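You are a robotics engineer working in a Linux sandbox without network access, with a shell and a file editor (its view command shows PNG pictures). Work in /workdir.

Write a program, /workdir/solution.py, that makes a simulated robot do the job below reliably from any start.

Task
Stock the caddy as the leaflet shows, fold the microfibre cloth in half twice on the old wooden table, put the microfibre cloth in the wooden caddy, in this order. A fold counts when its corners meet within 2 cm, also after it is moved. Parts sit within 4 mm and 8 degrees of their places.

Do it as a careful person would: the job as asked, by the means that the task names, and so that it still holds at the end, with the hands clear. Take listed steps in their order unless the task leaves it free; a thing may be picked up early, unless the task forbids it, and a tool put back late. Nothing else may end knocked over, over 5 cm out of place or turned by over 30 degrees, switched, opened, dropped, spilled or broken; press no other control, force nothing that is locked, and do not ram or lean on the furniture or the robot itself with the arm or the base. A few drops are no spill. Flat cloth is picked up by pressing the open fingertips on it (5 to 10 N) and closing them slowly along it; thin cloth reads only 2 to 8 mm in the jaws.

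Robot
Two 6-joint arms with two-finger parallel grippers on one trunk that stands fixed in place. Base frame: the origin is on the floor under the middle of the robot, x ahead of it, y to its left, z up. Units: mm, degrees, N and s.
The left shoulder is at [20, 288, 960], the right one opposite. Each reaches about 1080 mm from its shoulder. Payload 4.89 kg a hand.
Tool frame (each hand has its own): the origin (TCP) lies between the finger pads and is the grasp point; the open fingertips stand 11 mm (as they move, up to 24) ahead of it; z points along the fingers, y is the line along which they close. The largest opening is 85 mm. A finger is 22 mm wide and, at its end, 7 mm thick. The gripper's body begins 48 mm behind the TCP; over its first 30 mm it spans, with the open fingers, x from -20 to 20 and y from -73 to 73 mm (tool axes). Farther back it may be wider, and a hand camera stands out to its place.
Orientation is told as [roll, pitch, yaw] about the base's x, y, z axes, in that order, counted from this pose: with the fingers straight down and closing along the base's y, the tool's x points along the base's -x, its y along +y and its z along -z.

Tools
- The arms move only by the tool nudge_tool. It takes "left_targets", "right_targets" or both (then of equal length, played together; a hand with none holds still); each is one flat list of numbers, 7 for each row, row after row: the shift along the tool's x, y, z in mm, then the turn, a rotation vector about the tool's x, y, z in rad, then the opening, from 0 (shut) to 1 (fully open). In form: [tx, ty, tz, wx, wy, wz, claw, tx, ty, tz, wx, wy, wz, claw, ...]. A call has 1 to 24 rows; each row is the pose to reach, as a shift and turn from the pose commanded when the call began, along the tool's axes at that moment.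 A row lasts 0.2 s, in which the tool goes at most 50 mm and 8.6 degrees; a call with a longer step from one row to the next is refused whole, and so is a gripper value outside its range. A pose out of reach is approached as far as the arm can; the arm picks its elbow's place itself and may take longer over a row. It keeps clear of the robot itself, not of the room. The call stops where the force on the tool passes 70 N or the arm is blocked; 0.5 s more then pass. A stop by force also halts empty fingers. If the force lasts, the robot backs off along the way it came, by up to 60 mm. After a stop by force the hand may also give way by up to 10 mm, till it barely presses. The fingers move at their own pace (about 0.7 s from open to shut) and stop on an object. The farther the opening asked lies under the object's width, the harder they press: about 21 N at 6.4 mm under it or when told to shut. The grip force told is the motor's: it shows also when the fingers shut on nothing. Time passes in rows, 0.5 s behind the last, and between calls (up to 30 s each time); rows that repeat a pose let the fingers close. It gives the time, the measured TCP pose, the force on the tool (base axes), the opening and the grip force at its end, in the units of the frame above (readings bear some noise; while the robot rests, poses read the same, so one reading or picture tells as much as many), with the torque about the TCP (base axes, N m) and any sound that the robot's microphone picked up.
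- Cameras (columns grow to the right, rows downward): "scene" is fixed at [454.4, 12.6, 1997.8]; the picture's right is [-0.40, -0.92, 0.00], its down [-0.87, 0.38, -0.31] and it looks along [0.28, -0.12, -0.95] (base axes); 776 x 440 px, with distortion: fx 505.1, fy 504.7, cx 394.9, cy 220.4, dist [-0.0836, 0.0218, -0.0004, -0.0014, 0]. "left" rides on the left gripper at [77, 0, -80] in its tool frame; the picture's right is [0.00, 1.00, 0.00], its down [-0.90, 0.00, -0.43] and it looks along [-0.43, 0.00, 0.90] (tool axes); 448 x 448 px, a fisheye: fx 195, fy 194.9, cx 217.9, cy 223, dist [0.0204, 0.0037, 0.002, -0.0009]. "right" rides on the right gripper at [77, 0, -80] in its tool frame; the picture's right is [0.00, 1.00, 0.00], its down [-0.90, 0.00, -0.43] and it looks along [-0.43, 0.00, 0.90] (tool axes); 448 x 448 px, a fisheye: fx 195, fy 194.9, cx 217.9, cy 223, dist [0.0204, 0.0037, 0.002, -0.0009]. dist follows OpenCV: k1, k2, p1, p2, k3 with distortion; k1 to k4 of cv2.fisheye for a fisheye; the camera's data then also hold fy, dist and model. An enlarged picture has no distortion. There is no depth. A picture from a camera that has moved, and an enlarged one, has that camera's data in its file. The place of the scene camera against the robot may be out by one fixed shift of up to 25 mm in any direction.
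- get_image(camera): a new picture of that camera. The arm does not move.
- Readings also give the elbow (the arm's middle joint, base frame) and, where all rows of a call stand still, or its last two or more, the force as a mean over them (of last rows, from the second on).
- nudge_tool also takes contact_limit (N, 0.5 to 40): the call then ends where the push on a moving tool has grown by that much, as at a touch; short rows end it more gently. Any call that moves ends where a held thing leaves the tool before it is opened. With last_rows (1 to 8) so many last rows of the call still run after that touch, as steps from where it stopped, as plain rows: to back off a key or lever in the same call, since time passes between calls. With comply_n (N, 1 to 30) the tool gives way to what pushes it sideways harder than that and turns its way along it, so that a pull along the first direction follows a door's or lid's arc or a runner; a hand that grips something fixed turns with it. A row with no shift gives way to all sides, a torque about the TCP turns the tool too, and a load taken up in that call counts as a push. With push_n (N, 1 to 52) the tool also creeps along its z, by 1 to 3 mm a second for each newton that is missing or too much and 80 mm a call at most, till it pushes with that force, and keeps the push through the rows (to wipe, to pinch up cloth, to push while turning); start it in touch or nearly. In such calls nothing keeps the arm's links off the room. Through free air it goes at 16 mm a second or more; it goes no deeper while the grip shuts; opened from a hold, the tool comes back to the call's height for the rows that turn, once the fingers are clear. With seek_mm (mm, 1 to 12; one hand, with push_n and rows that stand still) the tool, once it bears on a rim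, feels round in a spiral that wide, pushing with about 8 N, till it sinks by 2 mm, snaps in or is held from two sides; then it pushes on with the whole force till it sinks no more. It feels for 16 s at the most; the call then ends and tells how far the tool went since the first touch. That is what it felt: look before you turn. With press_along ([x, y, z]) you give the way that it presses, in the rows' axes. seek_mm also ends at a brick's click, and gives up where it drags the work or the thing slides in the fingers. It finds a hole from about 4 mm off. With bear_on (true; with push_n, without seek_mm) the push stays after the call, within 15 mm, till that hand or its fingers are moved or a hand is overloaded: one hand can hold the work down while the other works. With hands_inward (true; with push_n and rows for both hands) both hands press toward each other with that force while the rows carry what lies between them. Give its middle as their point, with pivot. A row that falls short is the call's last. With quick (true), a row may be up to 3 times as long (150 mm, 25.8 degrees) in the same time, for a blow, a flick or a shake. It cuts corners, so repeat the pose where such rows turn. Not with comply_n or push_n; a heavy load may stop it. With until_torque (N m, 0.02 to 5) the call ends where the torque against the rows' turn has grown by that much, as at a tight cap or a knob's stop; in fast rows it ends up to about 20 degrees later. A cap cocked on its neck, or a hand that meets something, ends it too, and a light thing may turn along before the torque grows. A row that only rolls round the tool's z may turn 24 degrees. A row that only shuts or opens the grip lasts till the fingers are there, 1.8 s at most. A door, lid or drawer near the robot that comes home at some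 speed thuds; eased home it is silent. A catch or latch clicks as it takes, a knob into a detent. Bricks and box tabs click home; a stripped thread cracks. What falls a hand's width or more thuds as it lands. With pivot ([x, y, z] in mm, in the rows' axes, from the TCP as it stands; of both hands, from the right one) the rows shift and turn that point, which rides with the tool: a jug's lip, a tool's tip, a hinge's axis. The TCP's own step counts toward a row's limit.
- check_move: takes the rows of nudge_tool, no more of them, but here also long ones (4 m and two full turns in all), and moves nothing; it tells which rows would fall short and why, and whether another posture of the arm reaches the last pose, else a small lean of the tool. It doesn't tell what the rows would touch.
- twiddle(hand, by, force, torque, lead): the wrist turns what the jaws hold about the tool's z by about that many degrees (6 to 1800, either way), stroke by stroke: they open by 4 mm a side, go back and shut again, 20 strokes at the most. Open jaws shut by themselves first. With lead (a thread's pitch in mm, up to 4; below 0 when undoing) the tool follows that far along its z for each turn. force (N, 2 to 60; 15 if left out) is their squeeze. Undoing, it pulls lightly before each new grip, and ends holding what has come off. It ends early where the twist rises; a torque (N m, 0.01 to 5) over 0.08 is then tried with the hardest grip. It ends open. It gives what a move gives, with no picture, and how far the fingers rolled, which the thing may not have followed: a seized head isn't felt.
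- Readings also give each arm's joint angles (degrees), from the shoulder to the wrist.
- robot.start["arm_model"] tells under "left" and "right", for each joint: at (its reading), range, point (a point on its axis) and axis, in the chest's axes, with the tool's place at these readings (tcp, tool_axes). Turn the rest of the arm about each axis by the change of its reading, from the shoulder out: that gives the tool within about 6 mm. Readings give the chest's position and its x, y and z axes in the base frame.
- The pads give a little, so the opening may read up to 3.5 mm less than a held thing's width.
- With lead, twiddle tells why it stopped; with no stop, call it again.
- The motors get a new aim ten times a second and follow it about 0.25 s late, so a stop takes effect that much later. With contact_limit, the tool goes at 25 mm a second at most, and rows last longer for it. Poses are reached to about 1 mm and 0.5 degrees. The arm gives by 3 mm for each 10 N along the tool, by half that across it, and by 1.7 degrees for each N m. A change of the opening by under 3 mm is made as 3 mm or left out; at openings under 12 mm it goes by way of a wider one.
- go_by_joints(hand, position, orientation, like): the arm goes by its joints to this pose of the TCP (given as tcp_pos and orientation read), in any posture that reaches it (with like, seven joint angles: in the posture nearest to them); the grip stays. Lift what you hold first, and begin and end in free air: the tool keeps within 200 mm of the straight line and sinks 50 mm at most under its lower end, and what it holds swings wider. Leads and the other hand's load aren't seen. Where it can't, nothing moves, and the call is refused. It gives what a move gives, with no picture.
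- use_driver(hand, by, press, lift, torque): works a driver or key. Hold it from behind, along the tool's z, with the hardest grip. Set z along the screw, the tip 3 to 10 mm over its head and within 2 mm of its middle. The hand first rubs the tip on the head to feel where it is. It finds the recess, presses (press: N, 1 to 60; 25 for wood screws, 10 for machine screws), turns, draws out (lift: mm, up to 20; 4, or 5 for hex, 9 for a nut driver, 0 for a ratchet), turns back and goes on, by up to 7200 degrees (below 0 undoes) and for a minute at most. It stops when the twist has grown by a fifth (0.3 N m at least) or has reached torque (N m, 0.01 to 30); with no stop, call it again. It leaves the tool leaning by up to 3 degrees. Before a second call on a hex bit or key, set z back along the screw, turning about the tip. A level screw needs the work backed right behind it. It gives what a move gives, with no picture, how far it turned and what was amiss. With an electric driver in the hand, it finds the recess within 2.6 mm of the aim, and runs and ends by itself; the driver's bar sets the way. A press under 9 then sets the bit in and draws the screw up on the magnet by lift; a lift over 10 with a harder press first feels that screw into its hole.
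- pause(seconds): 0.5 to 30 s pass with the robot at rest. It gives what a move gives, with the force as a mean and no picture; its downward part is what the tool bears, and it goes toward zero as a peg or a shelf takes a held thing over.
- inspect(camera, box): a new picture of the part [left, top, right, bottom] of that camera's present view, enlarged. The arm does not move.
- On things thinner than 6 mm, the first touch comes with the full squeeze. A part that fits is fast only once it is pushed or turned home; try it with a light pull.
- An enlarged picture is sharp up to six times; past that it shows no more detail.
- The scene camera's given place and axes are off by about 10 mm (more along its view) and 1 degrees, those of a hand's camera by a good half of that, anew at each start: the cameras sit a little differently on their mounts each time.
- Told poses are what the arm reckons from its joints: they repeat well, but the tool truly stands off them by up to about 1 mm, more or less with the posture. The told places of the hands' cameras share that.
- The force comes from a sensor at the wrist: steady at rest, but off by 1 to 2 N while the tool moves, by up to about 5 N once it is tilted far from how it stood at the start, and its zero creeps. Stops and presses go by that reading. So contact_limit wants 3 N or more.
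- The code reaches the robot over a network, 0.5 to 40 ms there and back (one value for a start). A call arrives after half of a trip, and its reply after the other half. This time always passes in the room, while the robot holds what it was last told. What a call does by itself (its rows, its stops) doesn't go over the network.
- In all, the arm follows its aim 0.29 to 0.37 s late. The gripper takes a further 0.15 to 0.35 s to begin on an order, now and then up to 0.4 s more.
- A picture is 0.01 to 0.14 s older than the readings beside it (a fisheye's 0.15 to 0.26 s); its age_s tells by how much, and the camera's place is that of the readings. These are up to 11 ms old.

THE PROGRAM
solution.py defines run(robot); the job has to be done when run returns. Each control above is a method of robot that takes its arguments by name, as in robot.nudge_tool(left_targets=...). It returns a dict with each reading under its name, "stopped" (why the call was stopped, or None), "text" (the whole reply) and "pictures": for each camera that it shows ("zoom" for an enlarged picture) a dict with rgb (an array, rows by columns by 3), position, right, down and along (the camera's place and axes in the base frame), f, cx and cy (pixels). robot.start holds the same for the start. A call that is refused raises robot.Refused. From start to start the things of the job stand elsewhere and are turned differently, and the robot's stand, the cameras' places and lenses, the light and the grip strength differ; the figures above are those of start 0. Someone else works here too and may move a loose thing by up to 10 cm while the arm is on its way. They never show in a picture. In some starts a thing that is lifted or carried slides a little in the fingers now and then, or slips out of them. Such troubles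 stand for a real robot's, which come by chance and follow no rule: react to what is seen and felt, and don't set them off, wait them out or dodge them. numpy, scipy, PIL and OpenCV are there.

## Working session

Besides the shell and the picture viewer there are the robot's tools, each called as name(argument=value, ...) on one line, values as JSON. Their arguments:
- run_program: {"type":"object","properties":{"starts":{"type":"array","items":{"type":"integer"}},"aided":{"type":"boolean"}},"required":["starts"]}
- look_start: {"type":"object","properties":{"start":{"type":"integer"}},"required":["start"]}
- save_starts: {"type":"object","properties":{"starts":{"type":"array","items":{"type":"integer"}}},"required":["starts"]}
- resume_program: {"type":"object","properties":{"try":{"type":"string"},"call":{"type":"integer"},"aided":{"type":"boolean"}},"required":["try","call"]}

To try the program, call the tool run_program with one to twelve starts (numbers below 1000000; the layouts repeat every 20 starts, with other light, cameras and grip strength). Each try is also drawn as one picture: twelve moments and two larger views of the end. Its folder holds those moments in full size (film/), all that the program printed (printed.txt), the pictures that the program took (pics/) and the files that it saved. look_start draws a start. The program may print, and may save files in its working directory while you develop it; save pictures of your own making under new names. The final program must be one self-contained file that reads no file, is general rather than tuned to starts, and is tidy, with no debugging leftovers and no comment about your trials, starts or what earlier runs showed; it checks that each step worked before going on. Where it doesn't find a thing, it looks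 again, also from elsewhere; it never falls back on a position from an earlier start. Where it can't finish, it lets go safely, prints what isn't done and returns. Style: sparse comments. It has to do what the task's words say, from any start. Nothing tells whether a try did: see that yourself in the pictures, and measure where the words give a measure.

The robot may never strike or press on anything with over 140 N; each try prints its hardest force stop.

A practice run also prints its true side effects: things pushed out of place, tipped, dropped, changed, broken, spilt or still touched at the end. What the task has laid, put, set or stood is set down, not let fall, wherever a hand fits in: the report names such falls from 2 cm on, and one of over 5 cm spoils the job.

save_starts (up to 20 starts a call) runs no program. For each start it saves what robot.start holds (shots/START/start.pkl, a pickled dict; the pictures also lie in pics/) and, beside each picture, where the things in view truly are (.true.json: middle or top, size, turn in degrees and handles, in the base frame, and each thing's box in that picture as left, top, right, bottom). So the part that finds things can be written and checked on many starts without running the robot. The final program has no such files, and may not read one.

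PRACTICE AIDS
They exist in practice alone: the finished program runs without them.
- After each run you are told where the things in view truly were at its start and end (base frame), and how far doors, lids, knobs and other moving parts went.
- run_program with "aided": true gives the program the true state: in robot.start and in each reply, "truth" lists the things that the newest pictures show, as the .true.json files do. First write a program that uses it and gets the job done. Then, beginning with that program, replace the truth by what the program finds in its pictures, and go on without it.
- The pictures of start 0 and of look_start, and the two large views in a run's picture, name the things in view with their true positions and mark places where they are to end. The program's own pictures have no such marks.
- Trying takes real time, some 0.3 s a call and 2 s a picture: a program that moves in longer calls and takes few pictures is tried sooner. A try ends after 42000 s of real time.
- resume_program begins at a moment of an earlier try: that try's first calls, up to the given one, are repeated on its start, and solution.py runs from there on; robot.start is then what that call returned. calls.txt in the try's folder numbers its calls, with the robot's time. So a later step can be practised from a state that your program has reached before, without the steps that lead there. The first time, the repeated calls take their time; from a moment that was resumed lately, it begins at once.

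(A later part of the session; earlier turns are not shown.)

View /workdir/pics/m0.png

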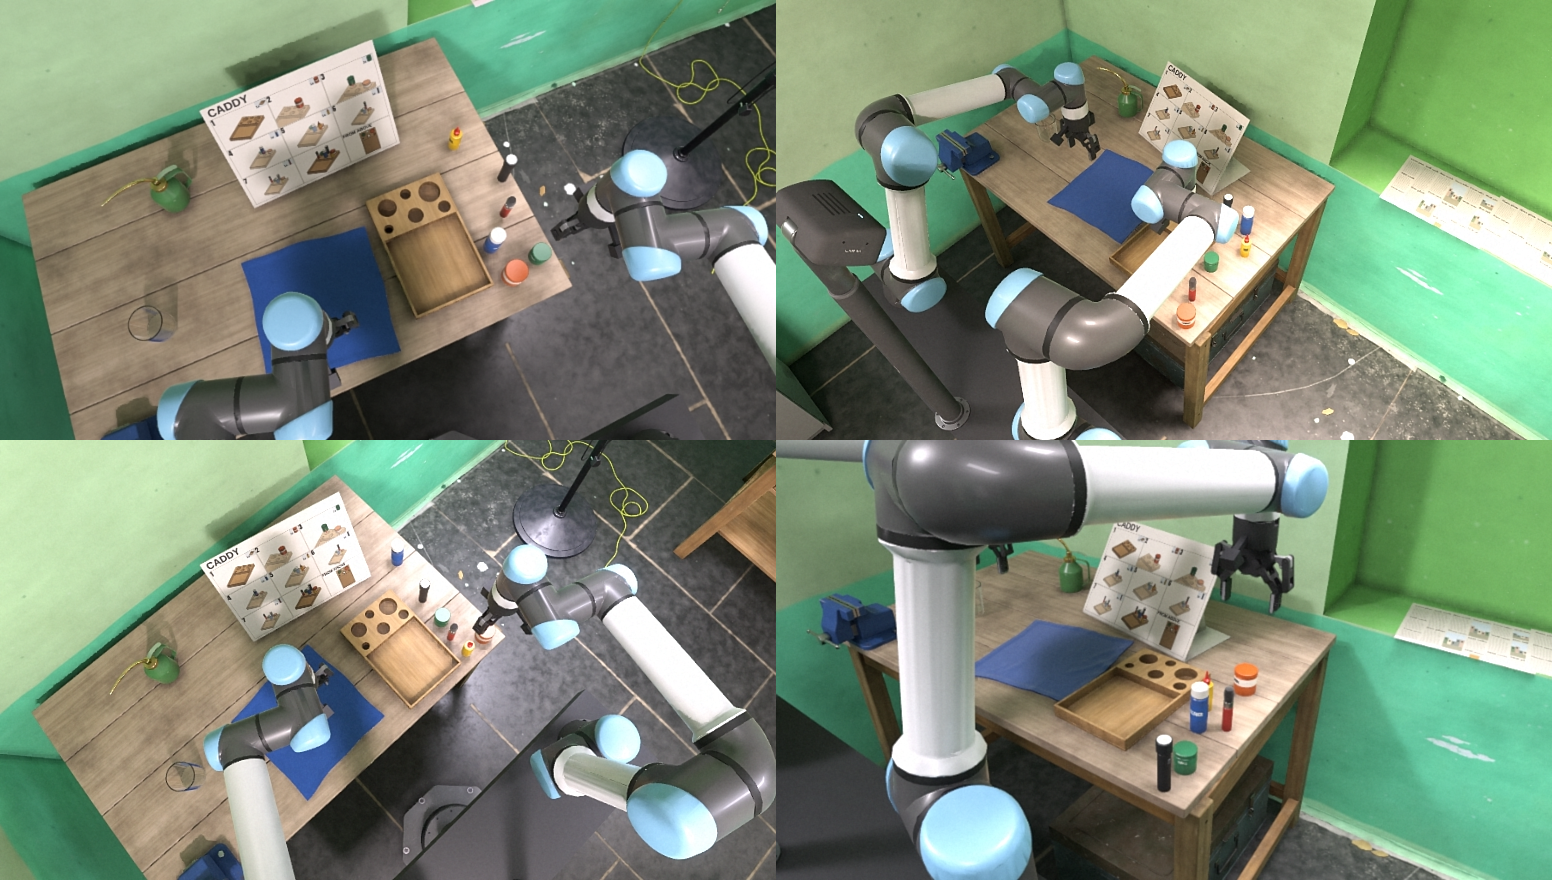

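View /workdir/pics/m4.png

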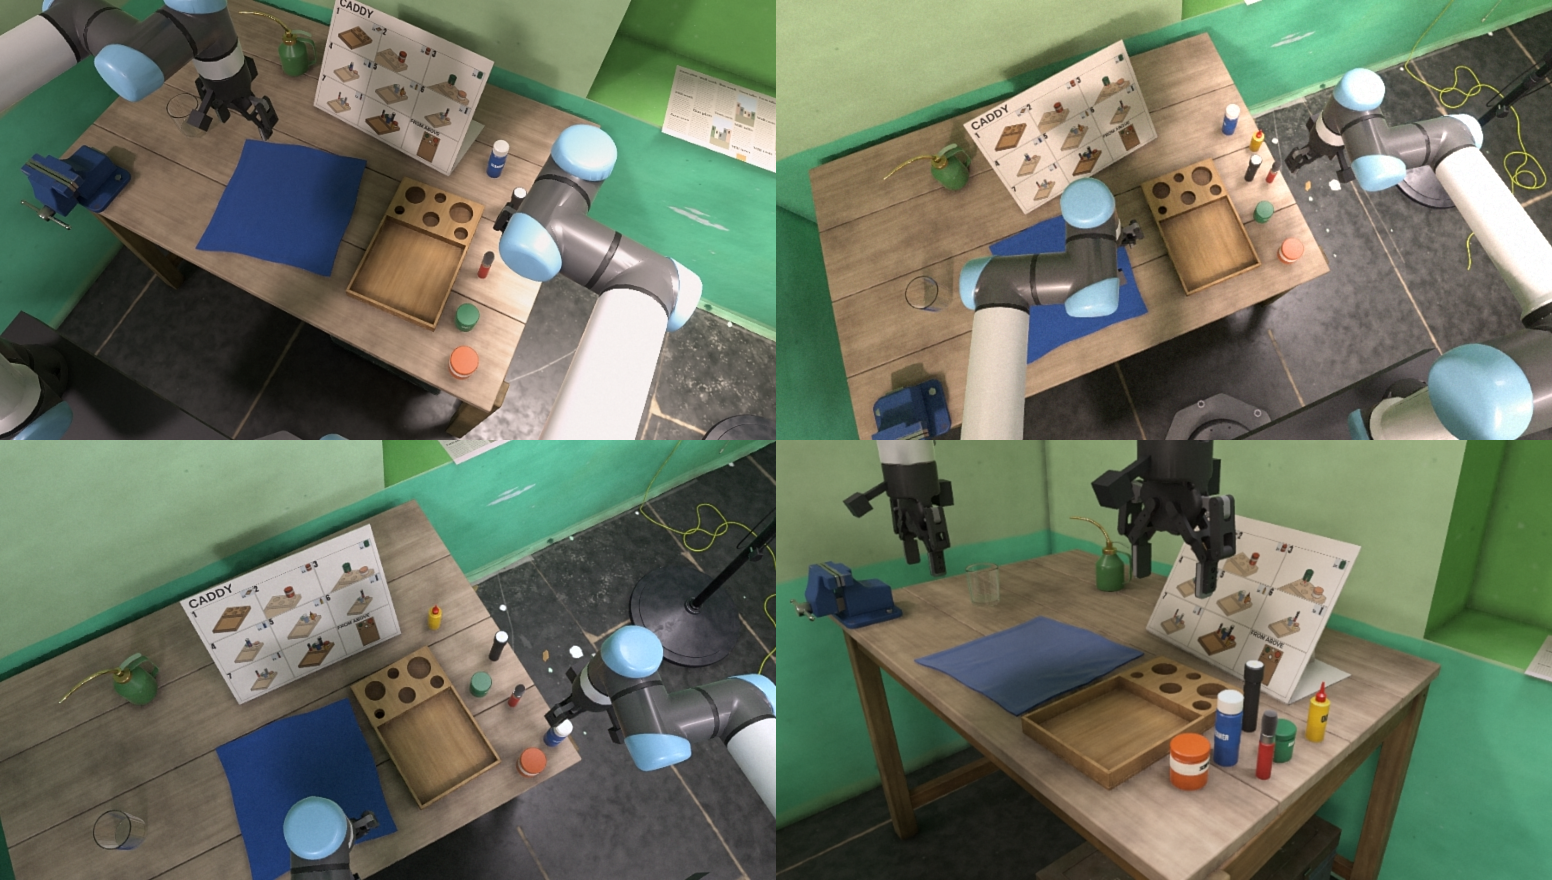

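View /workdir/pics/m8.png

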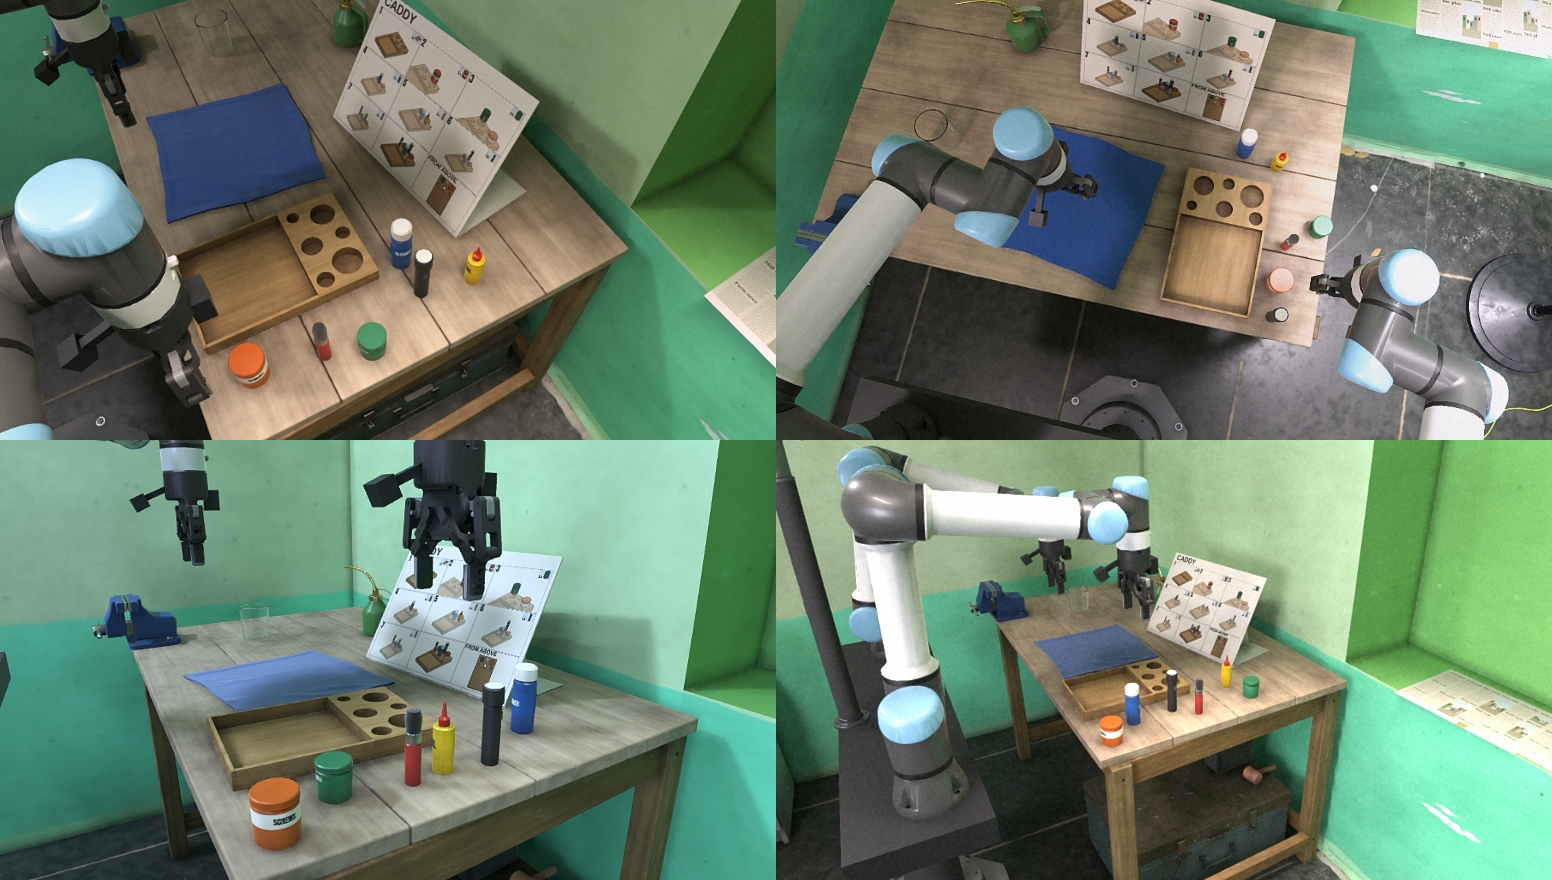

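View /workdir/pics/m12.png

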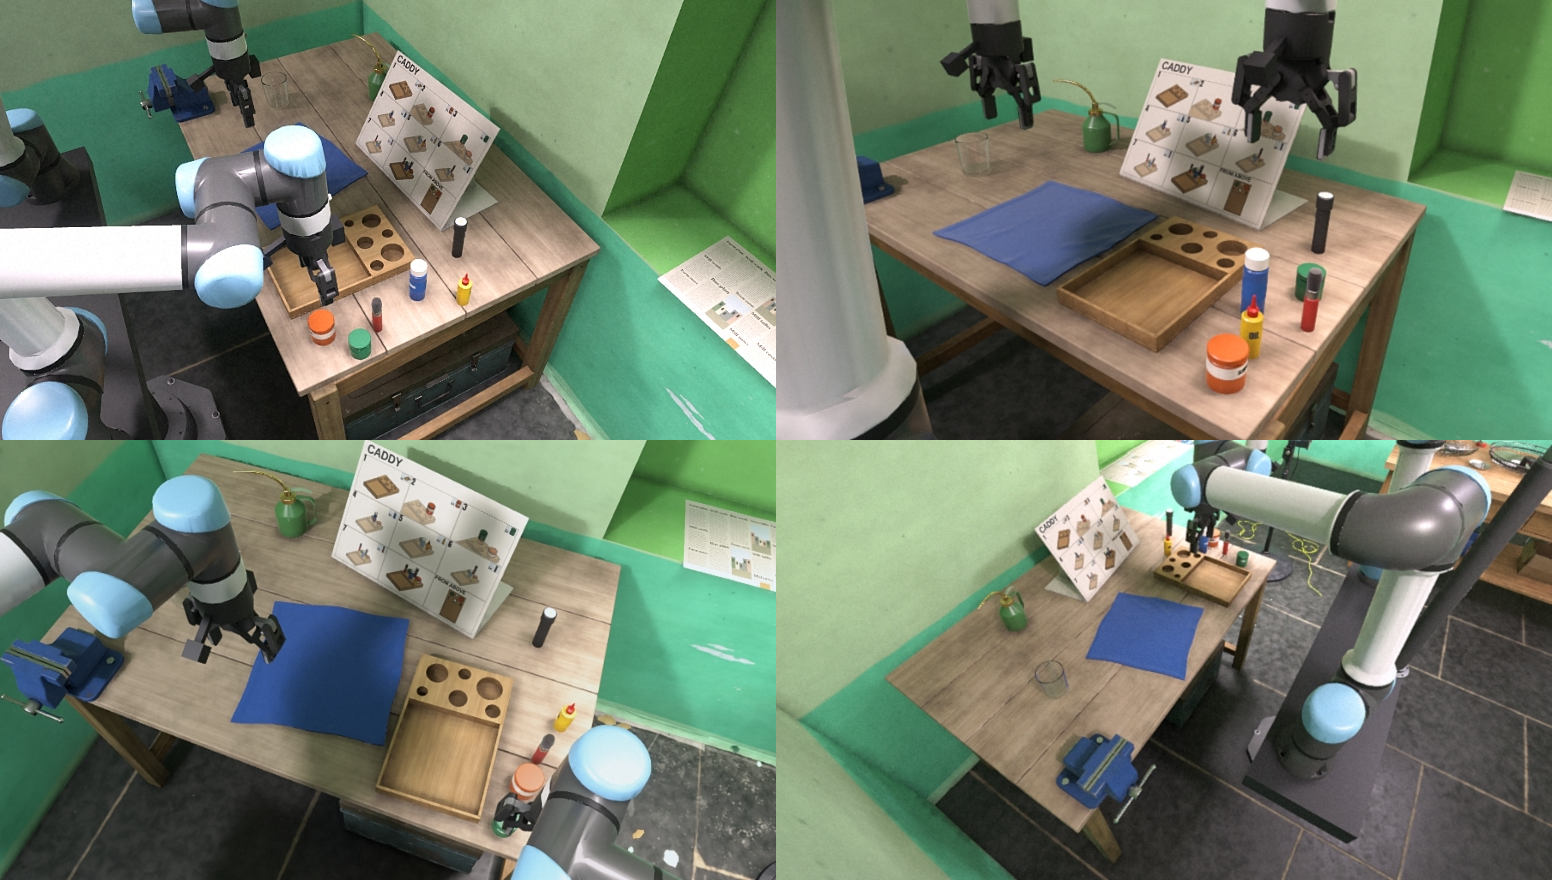

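View /workdir/pics/m16.png

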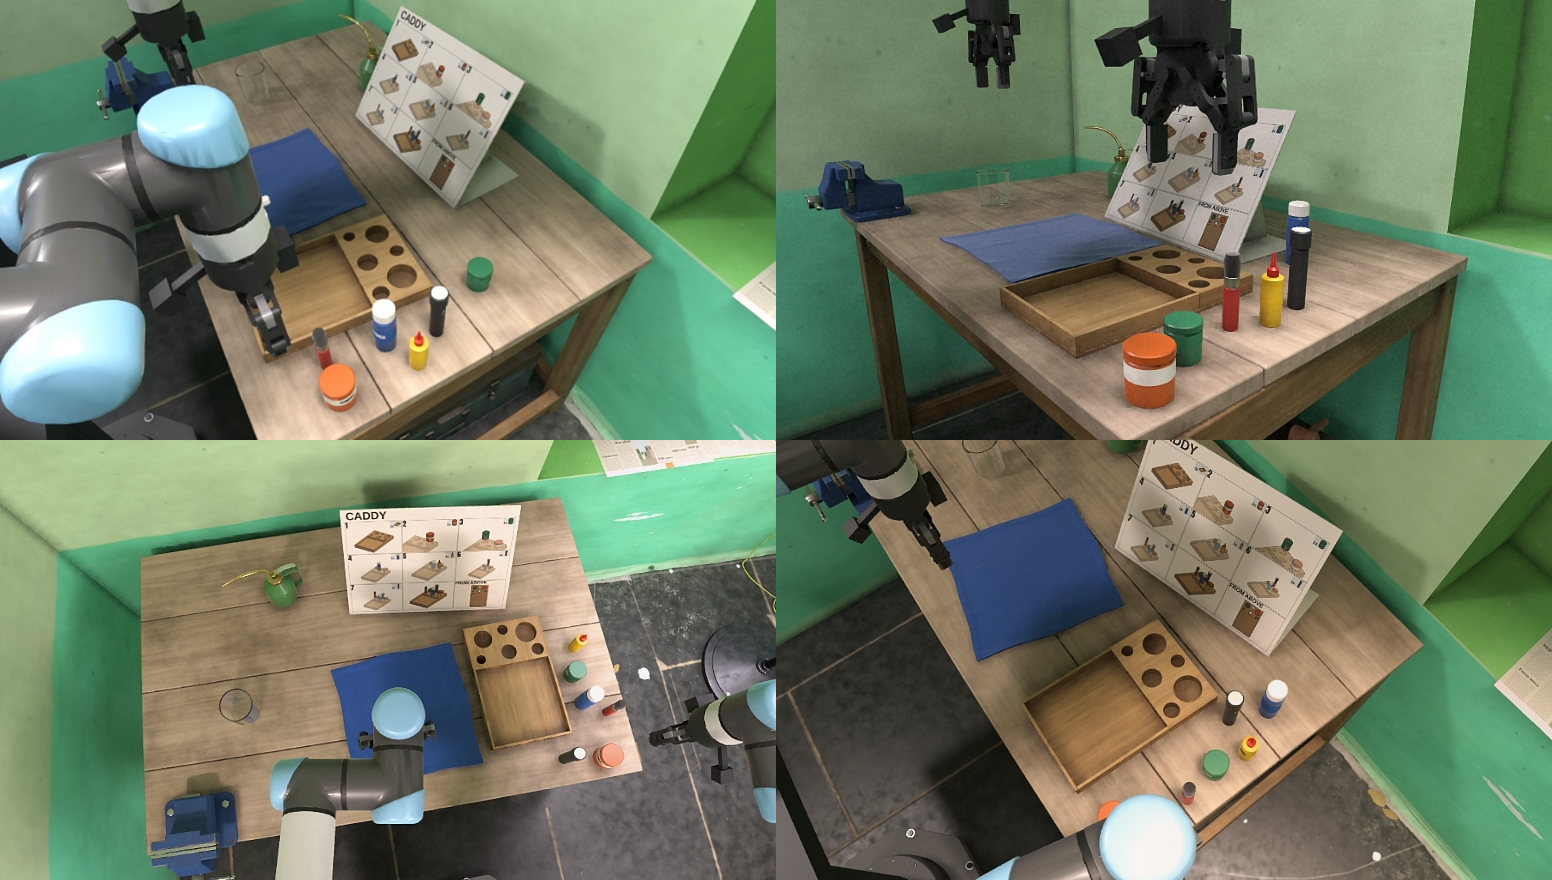

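```bash
cd /workdir; cat > solution.py <<'EOF'
import numpy as np, cv2
def run(robot):
    for b in ([335,60,525,180],[335,60,430,120],[430,60,525,120],[335,115,430,180],[430,115,525,180],[450,170,640,340]):
        r=robot.inspect(camera='scene',box=b)
        p=r['pictures']['zoom']
        print({k:(v if k!='rgb' else v.shape) for k,v in p.items()})
    print(r['text'])
    r=robot.inspect(camera='right',box=[180,130,400,350])
    p=r['pictures']['zoom']
    print({k:(v if k!='rgb' else v.shape) for k,v in p.items()})
    r=robot.nudge_tool(right_targets=[-40,30,0,0,0,0,1])
    print(r['text']); print(r.keys(), r['pictures'].keys())
    r=robot.get_image(camera='right')
    print(r['text']); print(r.keys(), r['pictures'].keys())
    r=robot.check_move(right_targets=[-600,30,0,0,0,0,1])
    print(r['text']); print(r.keys())
    r=robot.pause(seconds=0.5)
    print(r['text']); print(r.keys())
EOF
```

```text
(no output)
```

run_program(starts=[18], aided=true)

```text
start 18: the program ran to its end; ended at 2 s after 11 calls; force stops 0; side effects: none; picture: runs/002_start18/film.png
truly, at the start (base frame, mm): wooden caddy middle [766.0, -142.0, 765.0], turned -88.0 degrees; orange screw jar middle [538.0, -321.0, 780.0], turned -173.0 degrees; green grease tub middle [761.0, -297.0, 776.0], turned 175.0 degrees; blue cleaner can middle [684.0, -302.0, 806.0], turned -44.0 degrees; yellow oil bottle middle [833.0, -322.0, 801.0], turned 116.0 degrees; small black torch middle [552.0, -220.0, 809.0], turned 62.0 degrees; red round brush middle [649.0, -360.0, 803.0], turned -91.0 degrees; microfibre cloth middle [731.0, 149.0, 753.0], its own corners [[551.0, 303.0, 754.0], [577.0, -19.0, 753.0], [900.0, 0.0, 754.0], [874.0, 323.0, 753.0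]], 100% lying open; old wooden table top [890.0, 200.0, 750.0], turned -90.0 degrees; wooden caddy top [711.0, -144.0, 756.0], turned -88.0 degrees
truly, at the end (base frame, mm): wooden caddy middle [766.0, -142.0, 765.0], turned -88.0 degrees; orange screw jar middle [538.0, -321.0, 780.0], turned -173.0 degrees; green grease tub middle [761.0, -297.0, 776.0], turned 175.0 degrees; blue cleaner can middle [684.0, -302.0, 806.0], turned -44.0 degrees; yellow oil bottle middle [833.0, -322.0, 801.0], turned 116.0 degrees; small black torch middle [552.0, -220.0, 809.0], turned 62.0 degrees; red round brush middle [649.0, -360.0, 803.0], turned -91.0 degrees; microfibre cloth middle [731.0, 149.0, 753.0], its own corners [[551.0, 303.0, 754.0], [577.0, -19.0, 753.0], [900.0, 0.0, 754.0], [874.0, 323.0, 753.0]], 100% lying open; old wooden table top [890.0, 200.0, 750.0], turned -90.0 degrees; wooden caddy top [711.0, -144.0, 756.0], turned -88.0 degrees
os: [577.9, -302.9, 1080.2]
right_orientation: [-0.1, 0.2, 0.0]
right_contact_force: [-0.6, 0.2, 0.0]
right_ft_torque: [-0.04, -0.1, 0.0]
right_gripper_width: 85.2
right_finger_force: 0.0
right_joint angles: [-1.8, 3.8, 0.0, 95.3, 98.9, 90.1, -1.8]
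right_elbow: [88.0, -414.0, 1383.9]
right joints allow a turn about the tool's z of: [170.0, -170.0]
chest position: [0.0, -0.0, 960.1]
chest axes: [[1.0, 0.0, 0.0001], [0.0, 1.0, -0.0001], [-0.0001, 0.0001, 1.0]]
dict_keys(['stopped', 'text', 'clock', 'left_tcp_pos', 'left_orientation', 'left_contact_force', 'left_ft_torque', 'left_gripper_width', 'left_finger_force', 'left_joint angles', 'left_elbow', 'right_tcp_pos', 'right_orientation', 'right_contact_force', 'right_ft_torque', 'right_gripper_width', 'right_finger_force', 'right_joint angles', 'right_elbow', "right joints allow a turn about the tool's z of", 'chest position', 'chest axes', 'truth', 'pictures']) dict_keys([])
taken
dict_keys(['stopped', 'text', 'taken', 'truth', 'pictures']) dict_keys(['right'])
right hand would fall short: row 1 (row 1: joint 3 at its end (1 is at the shoulder); short by 286.0 mm and 0.0 degrees; no clear posture reaches the last pose from here)
dict_keys(['stopped', 'text', 'right hand would fall short', 'truth', 'pictures'])
clock: 2.0
left_tcp_pos: [632.5, 189.4, 1009.0]
left_orientation: [0.0, -0.1, -0.1]
left_contact_force: [-0.3, 0.2, 0.5]
left_mean force: [-0.25, -0.18, 0.34]
left_ft_torque: [-0.02, -0.03, 0.0]
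left_gripper_width: 85.2
left_finger_force: 0.0
left_joint angles: [9.4, 17.4, 0.0, 89.6, 107.1, 90.0, 9.3]
left_elbow: [183.9, 392.1, 1365.1]
right_tcp_pos: [577.9, -303.3, 1080.1]
right_orientation: [0.0, 0.0, 0.0]
right_contact_force: [-0.3, 0.1, 0.1]
right_mean force: [-0.15, 0.0, -0.04]
right_ft_torque: [-0.03, -0.03, -0.01]
right_gripper_width: 85.2
right_finger_force: 0.1
right_joint angles: [-1.9, 3.6, 0.0, 95.5, 99.1, 90.0, -1.9]
right_elbow: [87.0, -413.9, 1384.0]
chest position: [0.1, -0.0, 960.1]
chest axes: [[1.0, 0.0, 0.0], [0.0, 1.0, 0.0], [0.0, 0.0, 1.0]]
dict_keys(['stopped', 'text', 'clock', 'left_tcp_pos', 'left_orientation', 'left_contact_force', 'left_mean force', 'left_ft_torque', 'left_gripper_width', 'left_finger_force', 'left_joint angles', 'left_elbow', 'right_tcp_pos', 'right_orientation', 'right_contact_force', 'right_mean force', 'right_ft_torque', 'right_gripper_width', 'right_finger_force', 'right_joint angles', 'right_elbow', 'chest position', 'chest axes', 'truth', 'pictures'])
```

```bash
cd /workdir; ls -R runs/002_start18; head -c 3000 runs/002_start18/printed.txt; cat runs/002_start18/calls.txt
```

```text
runs/002_start18:
calls.txt
film
film.png
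pics
printed.txt
solution.py

runs/002_start18/film:
00_0s.png
01_0s.png
02_0s.png
03_0s.png
04_0s.png
05_0s.png
06_2s.png
07_2s.png
08_2s.png
09_2s.png
10_2s.png
11_2s.png

runs/002_start18/pics:
000_left.json
000_left.png
000_right.json
000_right.png
000_scene.json
000_scene.png
001_zoom.json
001_zoom.png
002_zoom.json
002_zoom.png
003_zoom.json
003_zoom.png
004_zoom.json
004_zoom.png
005_zoom.json
005_zoom.png
006_zoom.json
006_zoom.png
007_zoom.json
007_zoom.png
009_right.json
009_right.png
{'position': array([ 489.6,  214.3, 2015.5]), 'right': array([-0.1594, -0.9872,  0.    ]), 'down': array([-0.95  ,  0.1534, -0.2721]), 'along': array([ 0.2687, -0.0434, -0.9623]), 'f': 1828.8, 'cx': 258.2, 'cy': 588.6, 'age_s': 0.022, 'rgb': (443, 776, 3)}
{'position': array([ 489.6,  214.3, 2015.5]), 'right': array([-0.1594, -0.9872,  0.    ]), 'down': array([-0.95  ,  0.1534, -0.2721]), 'along': array([ 0.2687, -0.0434, -0.9623]), 'f': 3655.1, 'cx': 477.8, 'cy': 1171.0, 'age_s': 0.032, 'rgb': (443, 776, 3)}
{'position': array([ 489.6,  214.3, 2015.5]), 'right': array([-0.1594, -0.9872,  0.    ]), 'down': array([-0.95  ,  0.1534, -0.2721]), 'along': array([ 0.2687, -0.0434, -0.9623]), 'f': 3614.0, 'cx': -210.3, 'cy': 1163.3, 'age_s': 0.018, 'rgb': (443, 776, 3)}
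{'position': array([ 489.6,  214.3, 2015.5]), 'right': array([-0.1594, -0.9872,  0.    ]), 'down': array([-0.95  ,  0.1534, -0.2721]), 'along': array([ 0.2687, -0.0434, -0.9623]), 'f': 3417.2, 'cx': 471.7, 'cy': 715.7, 'age_s': 0.038, 'rgb': (443, 776, 3)}
{'position': array([ 489.6,  214.3, 2015.5]), 'right': array([-0.1594, -0.9872,  0.    ]), 'down': array([-0.95  ,  0.1534, -0.2721]), 'along': array([ 0.2687, -0.0434, -0.9623]), 'f': 3385.7, 'cx': -169.9, 'cy': 713.1, 'age_s': 0.048, 'rgb': (443, 776, 3)}
{'position': array([ 489.6,  214.3, 2015.5]), 'right': array([-0.1594, -0.9872,  0.    ]), 'down': array([-0.95  ,  0.1534, -0.2721]), 'along': array([ 0.2687, -0.0434, -0.9623]), 'f': 1283.4, 'cx': -1.5, 'cy': 130.6, 'age_s': 0.035, 'rgb': (443, 776, 3)}
2.54 times; it has an f, cx and cy of its own
{'position': array([ 462.4, -332.2, 1160.7]), 'right': array([-9.e-04,  1.e+00,  3.e-04]), 'down': array([9.032e-01, 7.000e-04, 4.291e-01]), 'along': array([ 4.291e-01,  6.000e-04, -9.032e-01]), 'f': 238.6, 'cx': 57.1, 'cy': 177.3, 'age_s': 0.246, 'rgb': (448, 448, 3)}
clock: 0.9
left_tcp_pos: [632.3, 189.4, 1009.2]
left_orientation: [0.0, -0.1, -0.1]
left_contact_force: [-0.5, -0.1, 0.0]
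left_ft_torque: [0.01, -0.05, 0.0]
left_gripper_width: 85.2
left_finger_force: 0.1
left_joint angles: [9.4, 17.4, 0.0, 89.6, 107.1, 90.0, 9.3]
left_elbow: [184.0, 392.0, 1366.1]
right_tcp_pos: [577.9, -302.9, 1080.2]
right_orientation: [-0.1, 0.2, 0.0]
right_contact_force: [-0.6, 0.2, 0.0]
right_ft_torque: [-0.04, -0.1, 0.0]
right_gripper_width: 85.2
right_finger_force: 0.0
right_joint angles: [-1.8, 3.8, 0.0, 95.3, 98.9, 90.1, -1.8]
right_elbow: [88.0, -414.0, 1383.9]
right joints allow a turn about the tool's z of: [170.0, -170.0]
chest position: [0.0, -0.0, 960.1]
chest axes: [[1.0, 0.0, 0.0001], [0.0, 1.0, -0.0001], [-0.0001, 0.0001, 1.0]]
dict_keys(['stopped', 'text', 'clock', 'left_tcp_pos', 'left_orientation', 'left_contact_force', 'left_ft_torque', 'left_gripper_width', 'left_finger_force', 'left_joint angles', 'left_elbow', 'right_tcp_pos', 'right_orientation', 'right_contact_force', 'right_ft_torque', 'right_gripper_width', 'right_finger_force', 'right_joint angles', 'right_elbow', "right joi1 0.0 s inspect
2 0.0 s inspect
3 0.1 s inspect
4 0.1 s inspect
5 0.1 s inspect
6 0.1 s inspect
7 0.1 s inspect
8 0.9 s nudge_tool
9 1.0 s get_image
10 1.0 s check_move
11 2.0 s pause
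```

```bash
cd /workdir; python3 -c "
import cv2,numpy as np
ims=[cv2.imread(f'runs/002_start18/pics/00{i}_zoom.png') for i in (2,3,4,5)]
cv2.imwrite('pics/leaf.png',np.vstack([np.hstack(ims[:2]),np.hstack(ims[2:])]))
"
```

```text
(no output)
```

View /workdir/pics/leaf.png

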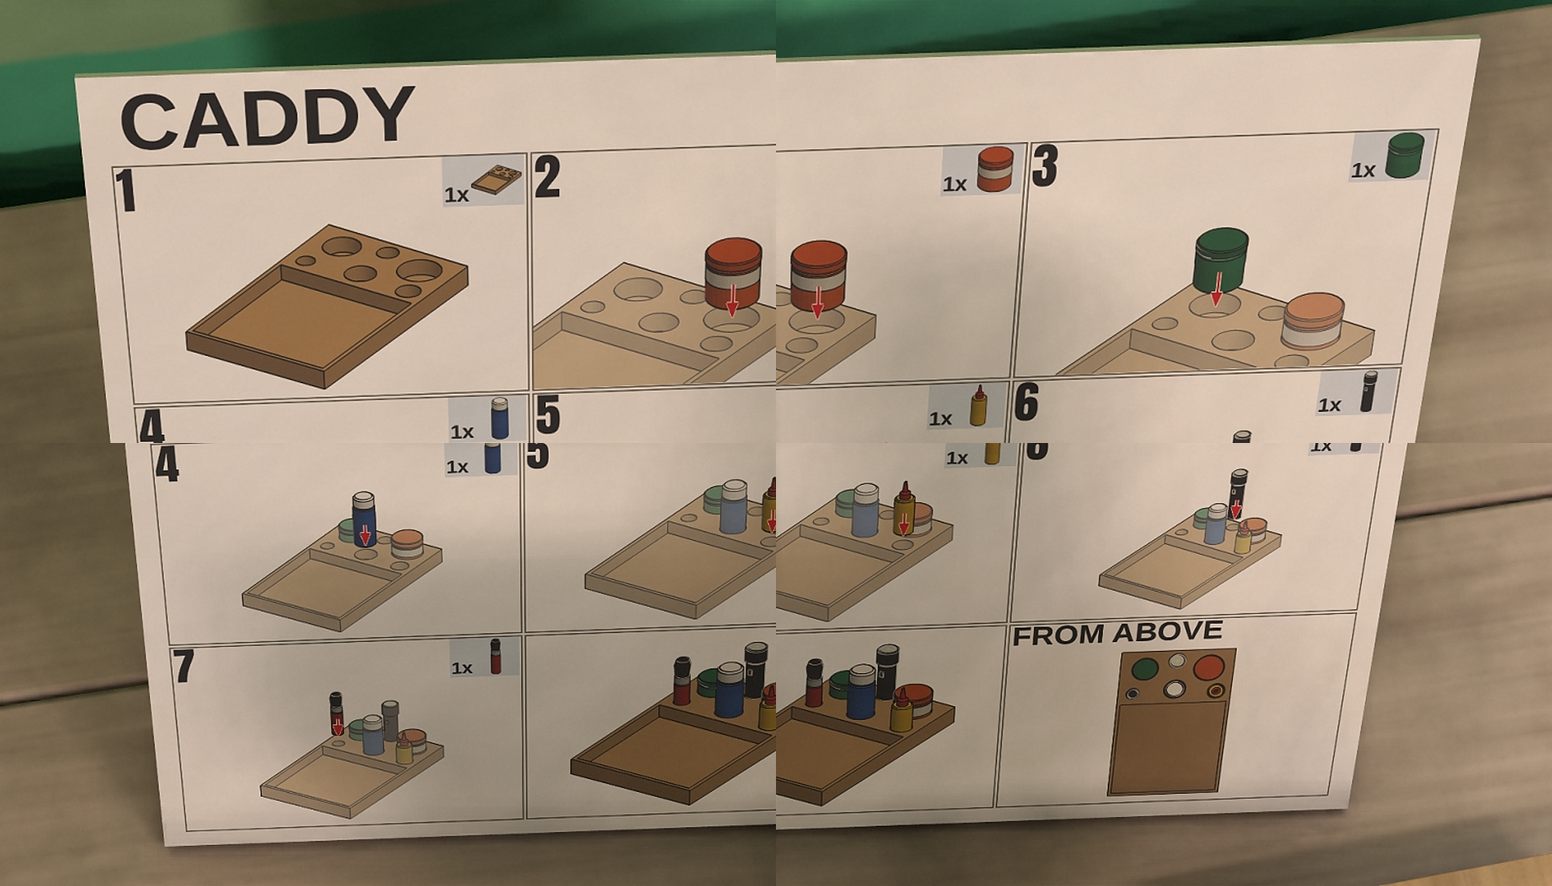

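View /workdir/runs/002_start18/pics/006_zoom.png

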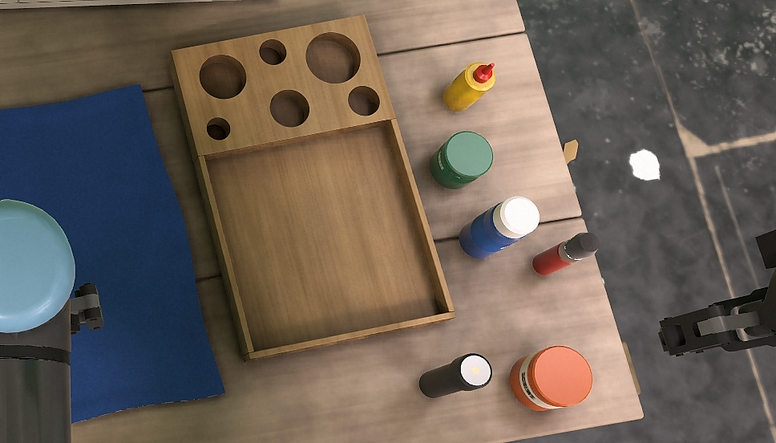

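View /workdir/runs/002_start18/pics/007_zoom.png

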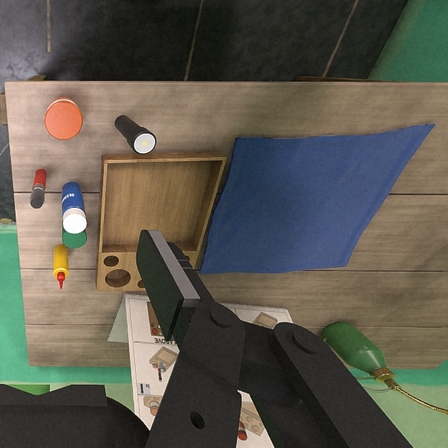

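```bash
mkdir -p /workdir/dev && cd /workdir
cat > dev/base.py <<'EOF'
import numpy as np
import cv2
from scipy.spatial.transform import Rotation as Rot

HANDS = ('left', 'right')
DOWN = np.diag([-1.0, 1.0, -1.0])
UP = np.array([0.0, 0.0, 1.0])


def unit(v):
    v = np.asarray(v, float)
    return v / np.linalg.norm(v)


def turn(axis, deg):
    return Rot.from_rotvec(unit(axis) * np.radians(deg)).as_matrix()


def tool(yaw=0.0, pitch=0.0, roll=0.0):
    return Rot.from_euler('xyz', [roll, pitch, yaw], degrees=True).as_matrix() @ DOWN


def rotvec(R):
    return Rot.from_matrix(R).as_rotvec()


class Body:
    def __init__(self, robot):
        self.robot = robot
        self.read = {}
        self.note(robot.start)
        self.claw = {h: min(1.0, self.width(h) / 85) for h in HANDS}

    def note(self, reply):
        self.read.update(reply)
        return reply

    def pos(self, h):
        return np.array(self.read[h + '_tcp_pos'], float)

    def rot(self, h):
        r, p, y = self.read[h + '_orientation']
        return tool(y, p, r)

    def width(self, h):
        return self.read[h + '_gripper_width']

    def force(self, h):
        return np.array(self.read[h + '_contact_force'], float)

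    def rows(self, h, poses, base=None):
        p0, R0 = base or (self.pos(h), self.rot(h))
        out = []
        for p, R, c in poses:
            out += [*(R0.T @ (p - p0)), *rotvec(R0.T @ R), float(np.clip(c, 0, 1))]
        return [float(v) for v in out]

    def play(self, paths, **kw):
        n = len(next(iter(paths.values())))
        base = {h: None for h in paths}
        for i in range(0, n, 24):
            args = {h + '_targets': self.rows(h, ps[i:i + 24], base[h]) for h, ps in paths.items()}
            r = self.note(self.robot.nudge_tool(**args, **kw))
            for h, ps in paths.items():
                last = ps[i:i + 24][-1]
                base[h] = last[:2]
                self.claw[h] = last[2]
            if r['stopped']:
                return r['stopped']

    def go(self, goals, step=45.0, deg=8.0, n=1, hold=0, **kw):
        ends = {}
        for h, g in goals.items():
            p, R, c = (list(g) + [None, None])[:3]
            p0, R0, c0 = self.pos(h), self.rot(h), self.claw[h]
            p = p0 if p is None else np.asarray(p, float)
            w = rotvec(R0.T @ (R0 if R is None else R))
            ends[h] = p0, p - p0, R0, w, c0, (c0 if c is None else c) - c0
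            n = max(n, int(np.ceil(max(np.linalg.norm(p - p0) / step, np.degrees(np.linalg.norm(w)) / deg))))
        ts = list(np.arange(1, n + 1) / n) + [1.0] * hold
        return self.play({h: [(p0 + t * d, R0 @ Rot.from_rotvec(t * w).as_matrix(), c0 + t * dc) for t in ts]
                          for h, (p0, d, R0, w, c0, dc) in ends.items()}, **kw)

    def still(self, claws, **kw):
        args = {}
        for h, cs in claws.items():
            args[h + '_targets'] = [float(v) for c in cs for v in (0, 0, 0, 0, 0, 0, c)]
            self.claw[h] = cs[-1]
        return self.note(self.robot.nudge_tool(**args, **kw))['stopped']
EOF
cat > dev/dbg.py <<'EOF'

import time, pickle
np.set_printoptions(precision=1, suppress=True, linewidth=200)
def proj_scene(cam, P):
    d = np.asarray(P, float) - cam['position']
    x, y, z = d @ cam['right'], d @ cam['down'], d @ cam['along']
    x, y = x / z, y / z
    r2 = x * x + y * y
    k = 1 + cam['dist'][0] * r2 + cam['dist'][1] * r2 * r2
    return np.array([cam['cx'] + cam['f'] * x * k, cam['cy'] + cam['fy'] * y * k]), z
def snap(b, P, half=120, tag=''):
    cam = b.robot.start['pictures'].get('scene') or SCENE
    c, z = proj_scene(cam, P)
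    s = half * cam['f'] / z
    box = [max(0, c[0] - s * 1.75), max(0, c[1] - s), min(775, c[0] + s * 1.75), min(439, c[1] + s)]
    r = b.robot.inspect(camera='scene', box=[float(v) for v in box])
    cloth(r, tag)
    return r
def thing(r, name):
    for t in r.get('truth', []):
        if t['name'] == name: return t
def cloth(r, tag=''):
    t = thing(r, 'microfibre cloth')
    if t and 'own_corners' in t:
        c = np.array(t['own_corners'])
        D = np.linalg.norm(c[:, None] - c[None], axis=2)
        print('CLOTH', tag, c.astype(int).tolist(), 'top', t['top_z'], 'open', t['lies_open'], 'D', D[np.triu_indices(4, 1)].round().astype(int))
        return c
def show(b, h, tag=''):
    print(f"{tag:10s} t={b.read['clock']} {h} p={b.pos(h)} o={b.read[h+'_orientation']} F={b.force(h)} w={b.width(h)} g={b.read[h+'_finger_force']} stop={b.read['stopped']}")
EOF
cat > dev/mont.py <<'EOF'
import sys,glob,cv2,numpy as np
# mont.py RUN cols width [indices or pattern]
run=sorted(glob.glob(f'/workdir/runs/{sys.argv[1]}*'))[-1]; cols=int(sys.argv[2]); W=int(sys.argv[3])
fs=sorted(glob.glob(run+'/pics/*.png'))
fs=[f for f in fs if not f.split('/')[-1].startswith('000')]
if len(sys.argv)>4:
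    a=sys.argv[4]
    if ':' in a: fs=eval(f'fs[{a}]')
    elif a[0].isdigit(): fs=[fs[int(i)] for i in a.split(',')]
    else: fs=sorted(glob.glob(run+'/'+a))
ims=[]
for f in fs:
    im=cv2.imread(f); im=cv2.resize(im,(W,int(im.shape[0]*W/im.shape[1])),interpolation=cv2.INTER_AREA)
    cv2.putText(im,f.split('/')[-1][:-4],(3,14),0,0.45,(0,255,255),1); ims.append(im)
rows=[]
for i in range(0,len(ims),cols):
    r=ims[i:i+cols]; H=max(x.shape[0] for x in r)
    r=[cv2.copyMakeBorder(x,0,H-x.shape[0],0,0,0) for x in r]+[np.zeros((H,W,3),np.uint8)]*(cols-len(r))
    rows.append(np.hstack(r))
cv2.imwrite('/workdir/pics/m.png',np.vstack(rows)); print(run,len(ims))
EOF
cat > dev/e1.py <<'EOF'

def run(robot):
    b = Body(robot)
    t0=time.time()
    c = np.array(thing(robot.start, 'microfibre cloth')['own_corners'])
    c = c[np.argsort(c[:,0]+c[:,1])]
    nr = c[0]
    h='right'
    # fingertip lengths on bare table
    P = np.array([650., -420., 0])
    tb = [t for t in robot.start['truth'] if t['name']=='old wooden table'][0]
    h='left'
    P = np.array([640., 470., 0])
    b.go({'right': ([520,-420,1050],tool(),1)})
    b.go({h: (P+[0,0,800], tool(0), 1)})
    for cl in (1,0.75,0.5,0.25,0):
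        b.go({h: (P+[0,0,782], tool(0), cl)}, hold=4); show(b,h,'above')
        b.go({h: (P+[0,0,752], tool(0), cl)}, step=2, contact_limit=4); show(b,h,'touch')
        if cl in (1,0.5,0): snap(b, P+[0,0,840], 100)
    print(b.read['text'])
    b.go({h: (P+[0,0,800], tool(0), 0.5)})
    print('real', time.time()-t0)
    nl = c[np.argmin(c[:,0]-c[:,1])]
    print(nl)
    P = nl+[25,-25,0]; P[2]=0
    b.go({h: (P+[0,0,790], tool(90), 0.5)})
    b.go({h: (P+[0,0,760], tool(90), 0.5)}, step=2, contact_limit=4); show(b,h,'touch')
    snap(b, P+[0,0,770], 70)
    b.still({h:[0.5]*3+list(np.linspace(0.5,0,12))+[0]*3}, push_n=7); show(b,h,'pinch')
    print(b.read['text'])
    snap(b, P+[0,0,770], 70)
    b.go({h: (b.pos(h)+[0,0,40],)}, step=8); show(b,h,'lift')
    snap(b, P+[0,0,790], 70)
    b.go({h: (b.pos(h)+[60,0,60],)}, step=15); show(b,h,'lift')
    snap(b, P+[60,-50,830], 140)
    robot.inspect(camera=h, box=[130,170,310,350])
    print('real', time.time()-t0)
EOF
cat dev/base.py dev/dbg.py dev/e1.py > solution.py
```

```text
(no output)
```

run_program(starts=[7], aided=true)

```text
start 7: the program ran to its end; ended at 41 s after 26 calls; force stops 0; side effects: rag is still touched; picture: runs/003_start7/film.png
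truly, at the start (base frame, mm): wooden caddy middle [748.0, -131.0, 765.0], turned -89.0 degrees; orange screw jar middle [688.0, -296.0, 780.0], turned 10.0 degrees; green grease tub middle [828.0, -351.0, 776.0], turned 2.0 degrees; blue cleaner can middle [762.0, -304.0, 806.0], turned -98.0 degrees; yellow oil bottle middle [910.0, -368.0, 801.0], turned -10.0 degrees; small black torch middle [855.0, -276.0, 809.0], turned -133.0 degrees; red round brush middle [769.0, -367.0, 803.0], turned -93.0 degrees; microfibre cloth middle [753.0, 187.0, 753.0], its own corners [[569.0, 336.0, 754.0], [604.0, 15.0, 753.0], [926.0, 43.0, 754.0], [891.0, 365.0, 753.0]], 100% lying open; old wooden table top [940.0, 200.0, 750.0], turned -90.0 degrees; wooden caddy top [694.0, -132.0, 756.0], turned -89.0 degrees
truly, at the end (base frame, mm): wooden caddy middle [748.0, -131.0, 765.0], turned -89.0 degrees; orange screw jar middle [688.0, -296.0, 780.0], turned 10.0 degrees; green grease tub middle [828.0, -351.0, 776.0], turned 2.0 degrees; blue cleaner can middle [762.0, -304.0, 806.0], turned -98.0 degrees; yellow oil bottle middle [910.0, -368.0, 801.0], turned -10.0 degrees; small black torch middle [855.0, -276.0, 809.0], turned -133.0 degrees; red round brush middle [769.0, -367.0, 803.0], turned -93.0 degrees; microfibre cloth middle [745.0, 200.0, 766.0], its own corners [[652.0, 336.0, 850.0], [594.0, 58.0, 753.0], [914.0, 61.0, 753.0], [860.0, 380.0, 753.0]], 85% lying open; old wooden table top [940.0, 200.0, 750.0], turned -90.0 degrees; wooden caddy top [694.0, -132.0, 756.0], turned -89.0 degrees; tumbler middle [850.0, 550.0, 796.0], turned -90.0 degrees; vice jaw middle [540.0, 680.0, 820.0], slid to 0.0 (shut 0.0, open 80.0); vice screw bar middle [465.0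, 680.0, 796.0], turned to 0.0 degrees (shut 0.0, open 200.0)
truly, parts that move: vice jaw slides from 0 (shut) to 80 (open) mm: 0 at the start, 0 to 0 on the way, 0 at the end; vice screw bar turns from 0 (shut) to 200 (open) degrees: 0 at the start, 0 to 0 on the way, 0 at the end
0.2]
right_ft_torque: [-0.02, -0.01, -0.01]
right_gripper_width: 85.1
right_finger_force: 0.0
right_joint angles: [-16.9, -5.5, 0.0, 109.0, 103.4, 90.0, -17.0]
right_elbow: [22.9, -400.8, 1383.1]
left joints allow a turn about the tool's z of: [150.0, -190.0]
chest position: [-0.1, -0.0, 960.0]
chest axes: [[1.0, 0.0, 0.0], [0.0, 1.0, 0.0], [0.0, 0.0, 1.0]]
stopped in row 7 (left hand): the force on the tool changed by as much as was asked; the commanded pose now lies on the row's line, as far along as the tool got
real 17.3109450340271
[569. 336. 754.]
touch      t=31.5 left p=[593.6 310.9 775.5] o=[0.1, 0.1, 90.0] F=[0.  0.1 1.9] w=42.8 g=0.1 stop=stopped in row 10 (left hand): the force on the tool changed by as much as was asked; the commanded pose now lies on the row's line, as far along as the tool got
CLOTH  [[569, 336, 753], [604, 15, 753], [926, 43, 754], [891, 365, 753]] top 756.0 open 1.0 D [323 462 323 323 453 324]
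pinch      t=37.9 left p=[595.4 311.1 777. ] o=[-0.4, 0.1, 90.1] F=[1.9 0.4 6.6] w=4.8 g=20.4 stop=None
clock: 37.9
left_tcp_pos: [595.4, 311.1, 777.0]
left_orientation: [-0.4, 0.1, 90.1]
left_contact_force: [1.9, 0.4, 6.6]
left_mean force: [0.92, 0.0, 6.99]
left_ft_torque: [-0.08, -0.1, 0.03]
left_gripper_width: 4.8
left_finger_force: 20.4
left_joint angles: [-2.8, 27.8, 0.0, 116.3, 144.5, 89.9, 87.3]
left_elbow: [257.9, 423.1, 1336.1]
right_tcp_pos: [519.6, -419.9, 1049.8]
right_orientation: [0.0, 0.0, 0.0]
right_contact_force: [-0.1, -0.1, 0.0]
right_mean force: [-0.01, -0.21, 0.07]
right_ft_torque: [0.05, -0.03, 0.01]
right_gripper_width: 85.1
right_finger_force: 0.0
right_joint angles: [-16.9, -5.5, 0.0, 109.0, 103.4, 90.0, -17.0]
right_elbow: [22.9, -400.8, 1383.1]
left joints allow a turn about the tool's z of: [260.0, -80.0]
chest position: [-0.2, -0.1, 960.0]
chest axes: [[1.0, 0.0, 0.0001], [0.0, 1.0, 0.0001], [-0.0001, -0.0001, 1.0]]
CLOTH  [[591, 336, 753], [599, 19, 753], [920, 56, 753], [867, 376, 753]] top 770.0 open 0.99 D [317 432 279 323 446 324]
lift       t=39.5 left p=[594.1 311.1 813.6] o=[0.0, 0.1, 90.1] F=[ 0.1 -0.2 -1. ] w=4.8 g=20.6 stop=None
CLOTH  [[591, 336, 790], [593, 23, 753], [915, 61, 753], [859, 380, 753]] top 807.0 open 0.97 D [315 427 274 324 445 324]
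lift       t=41.4 left p=[654.4 310.6 873.9] o=[0.0, 0.1, 90.1] F=[-0.5 -0.1 -0.8] w=4.8 g=19.9 stop=None
CLOTH  [[652, 336, 850], [594, 58, 753], [914, 61, 753], [860, 380, 753]] top 867.0 open 0.85 D [300 392 234 320 418 324]
real 66.9693660736084
```

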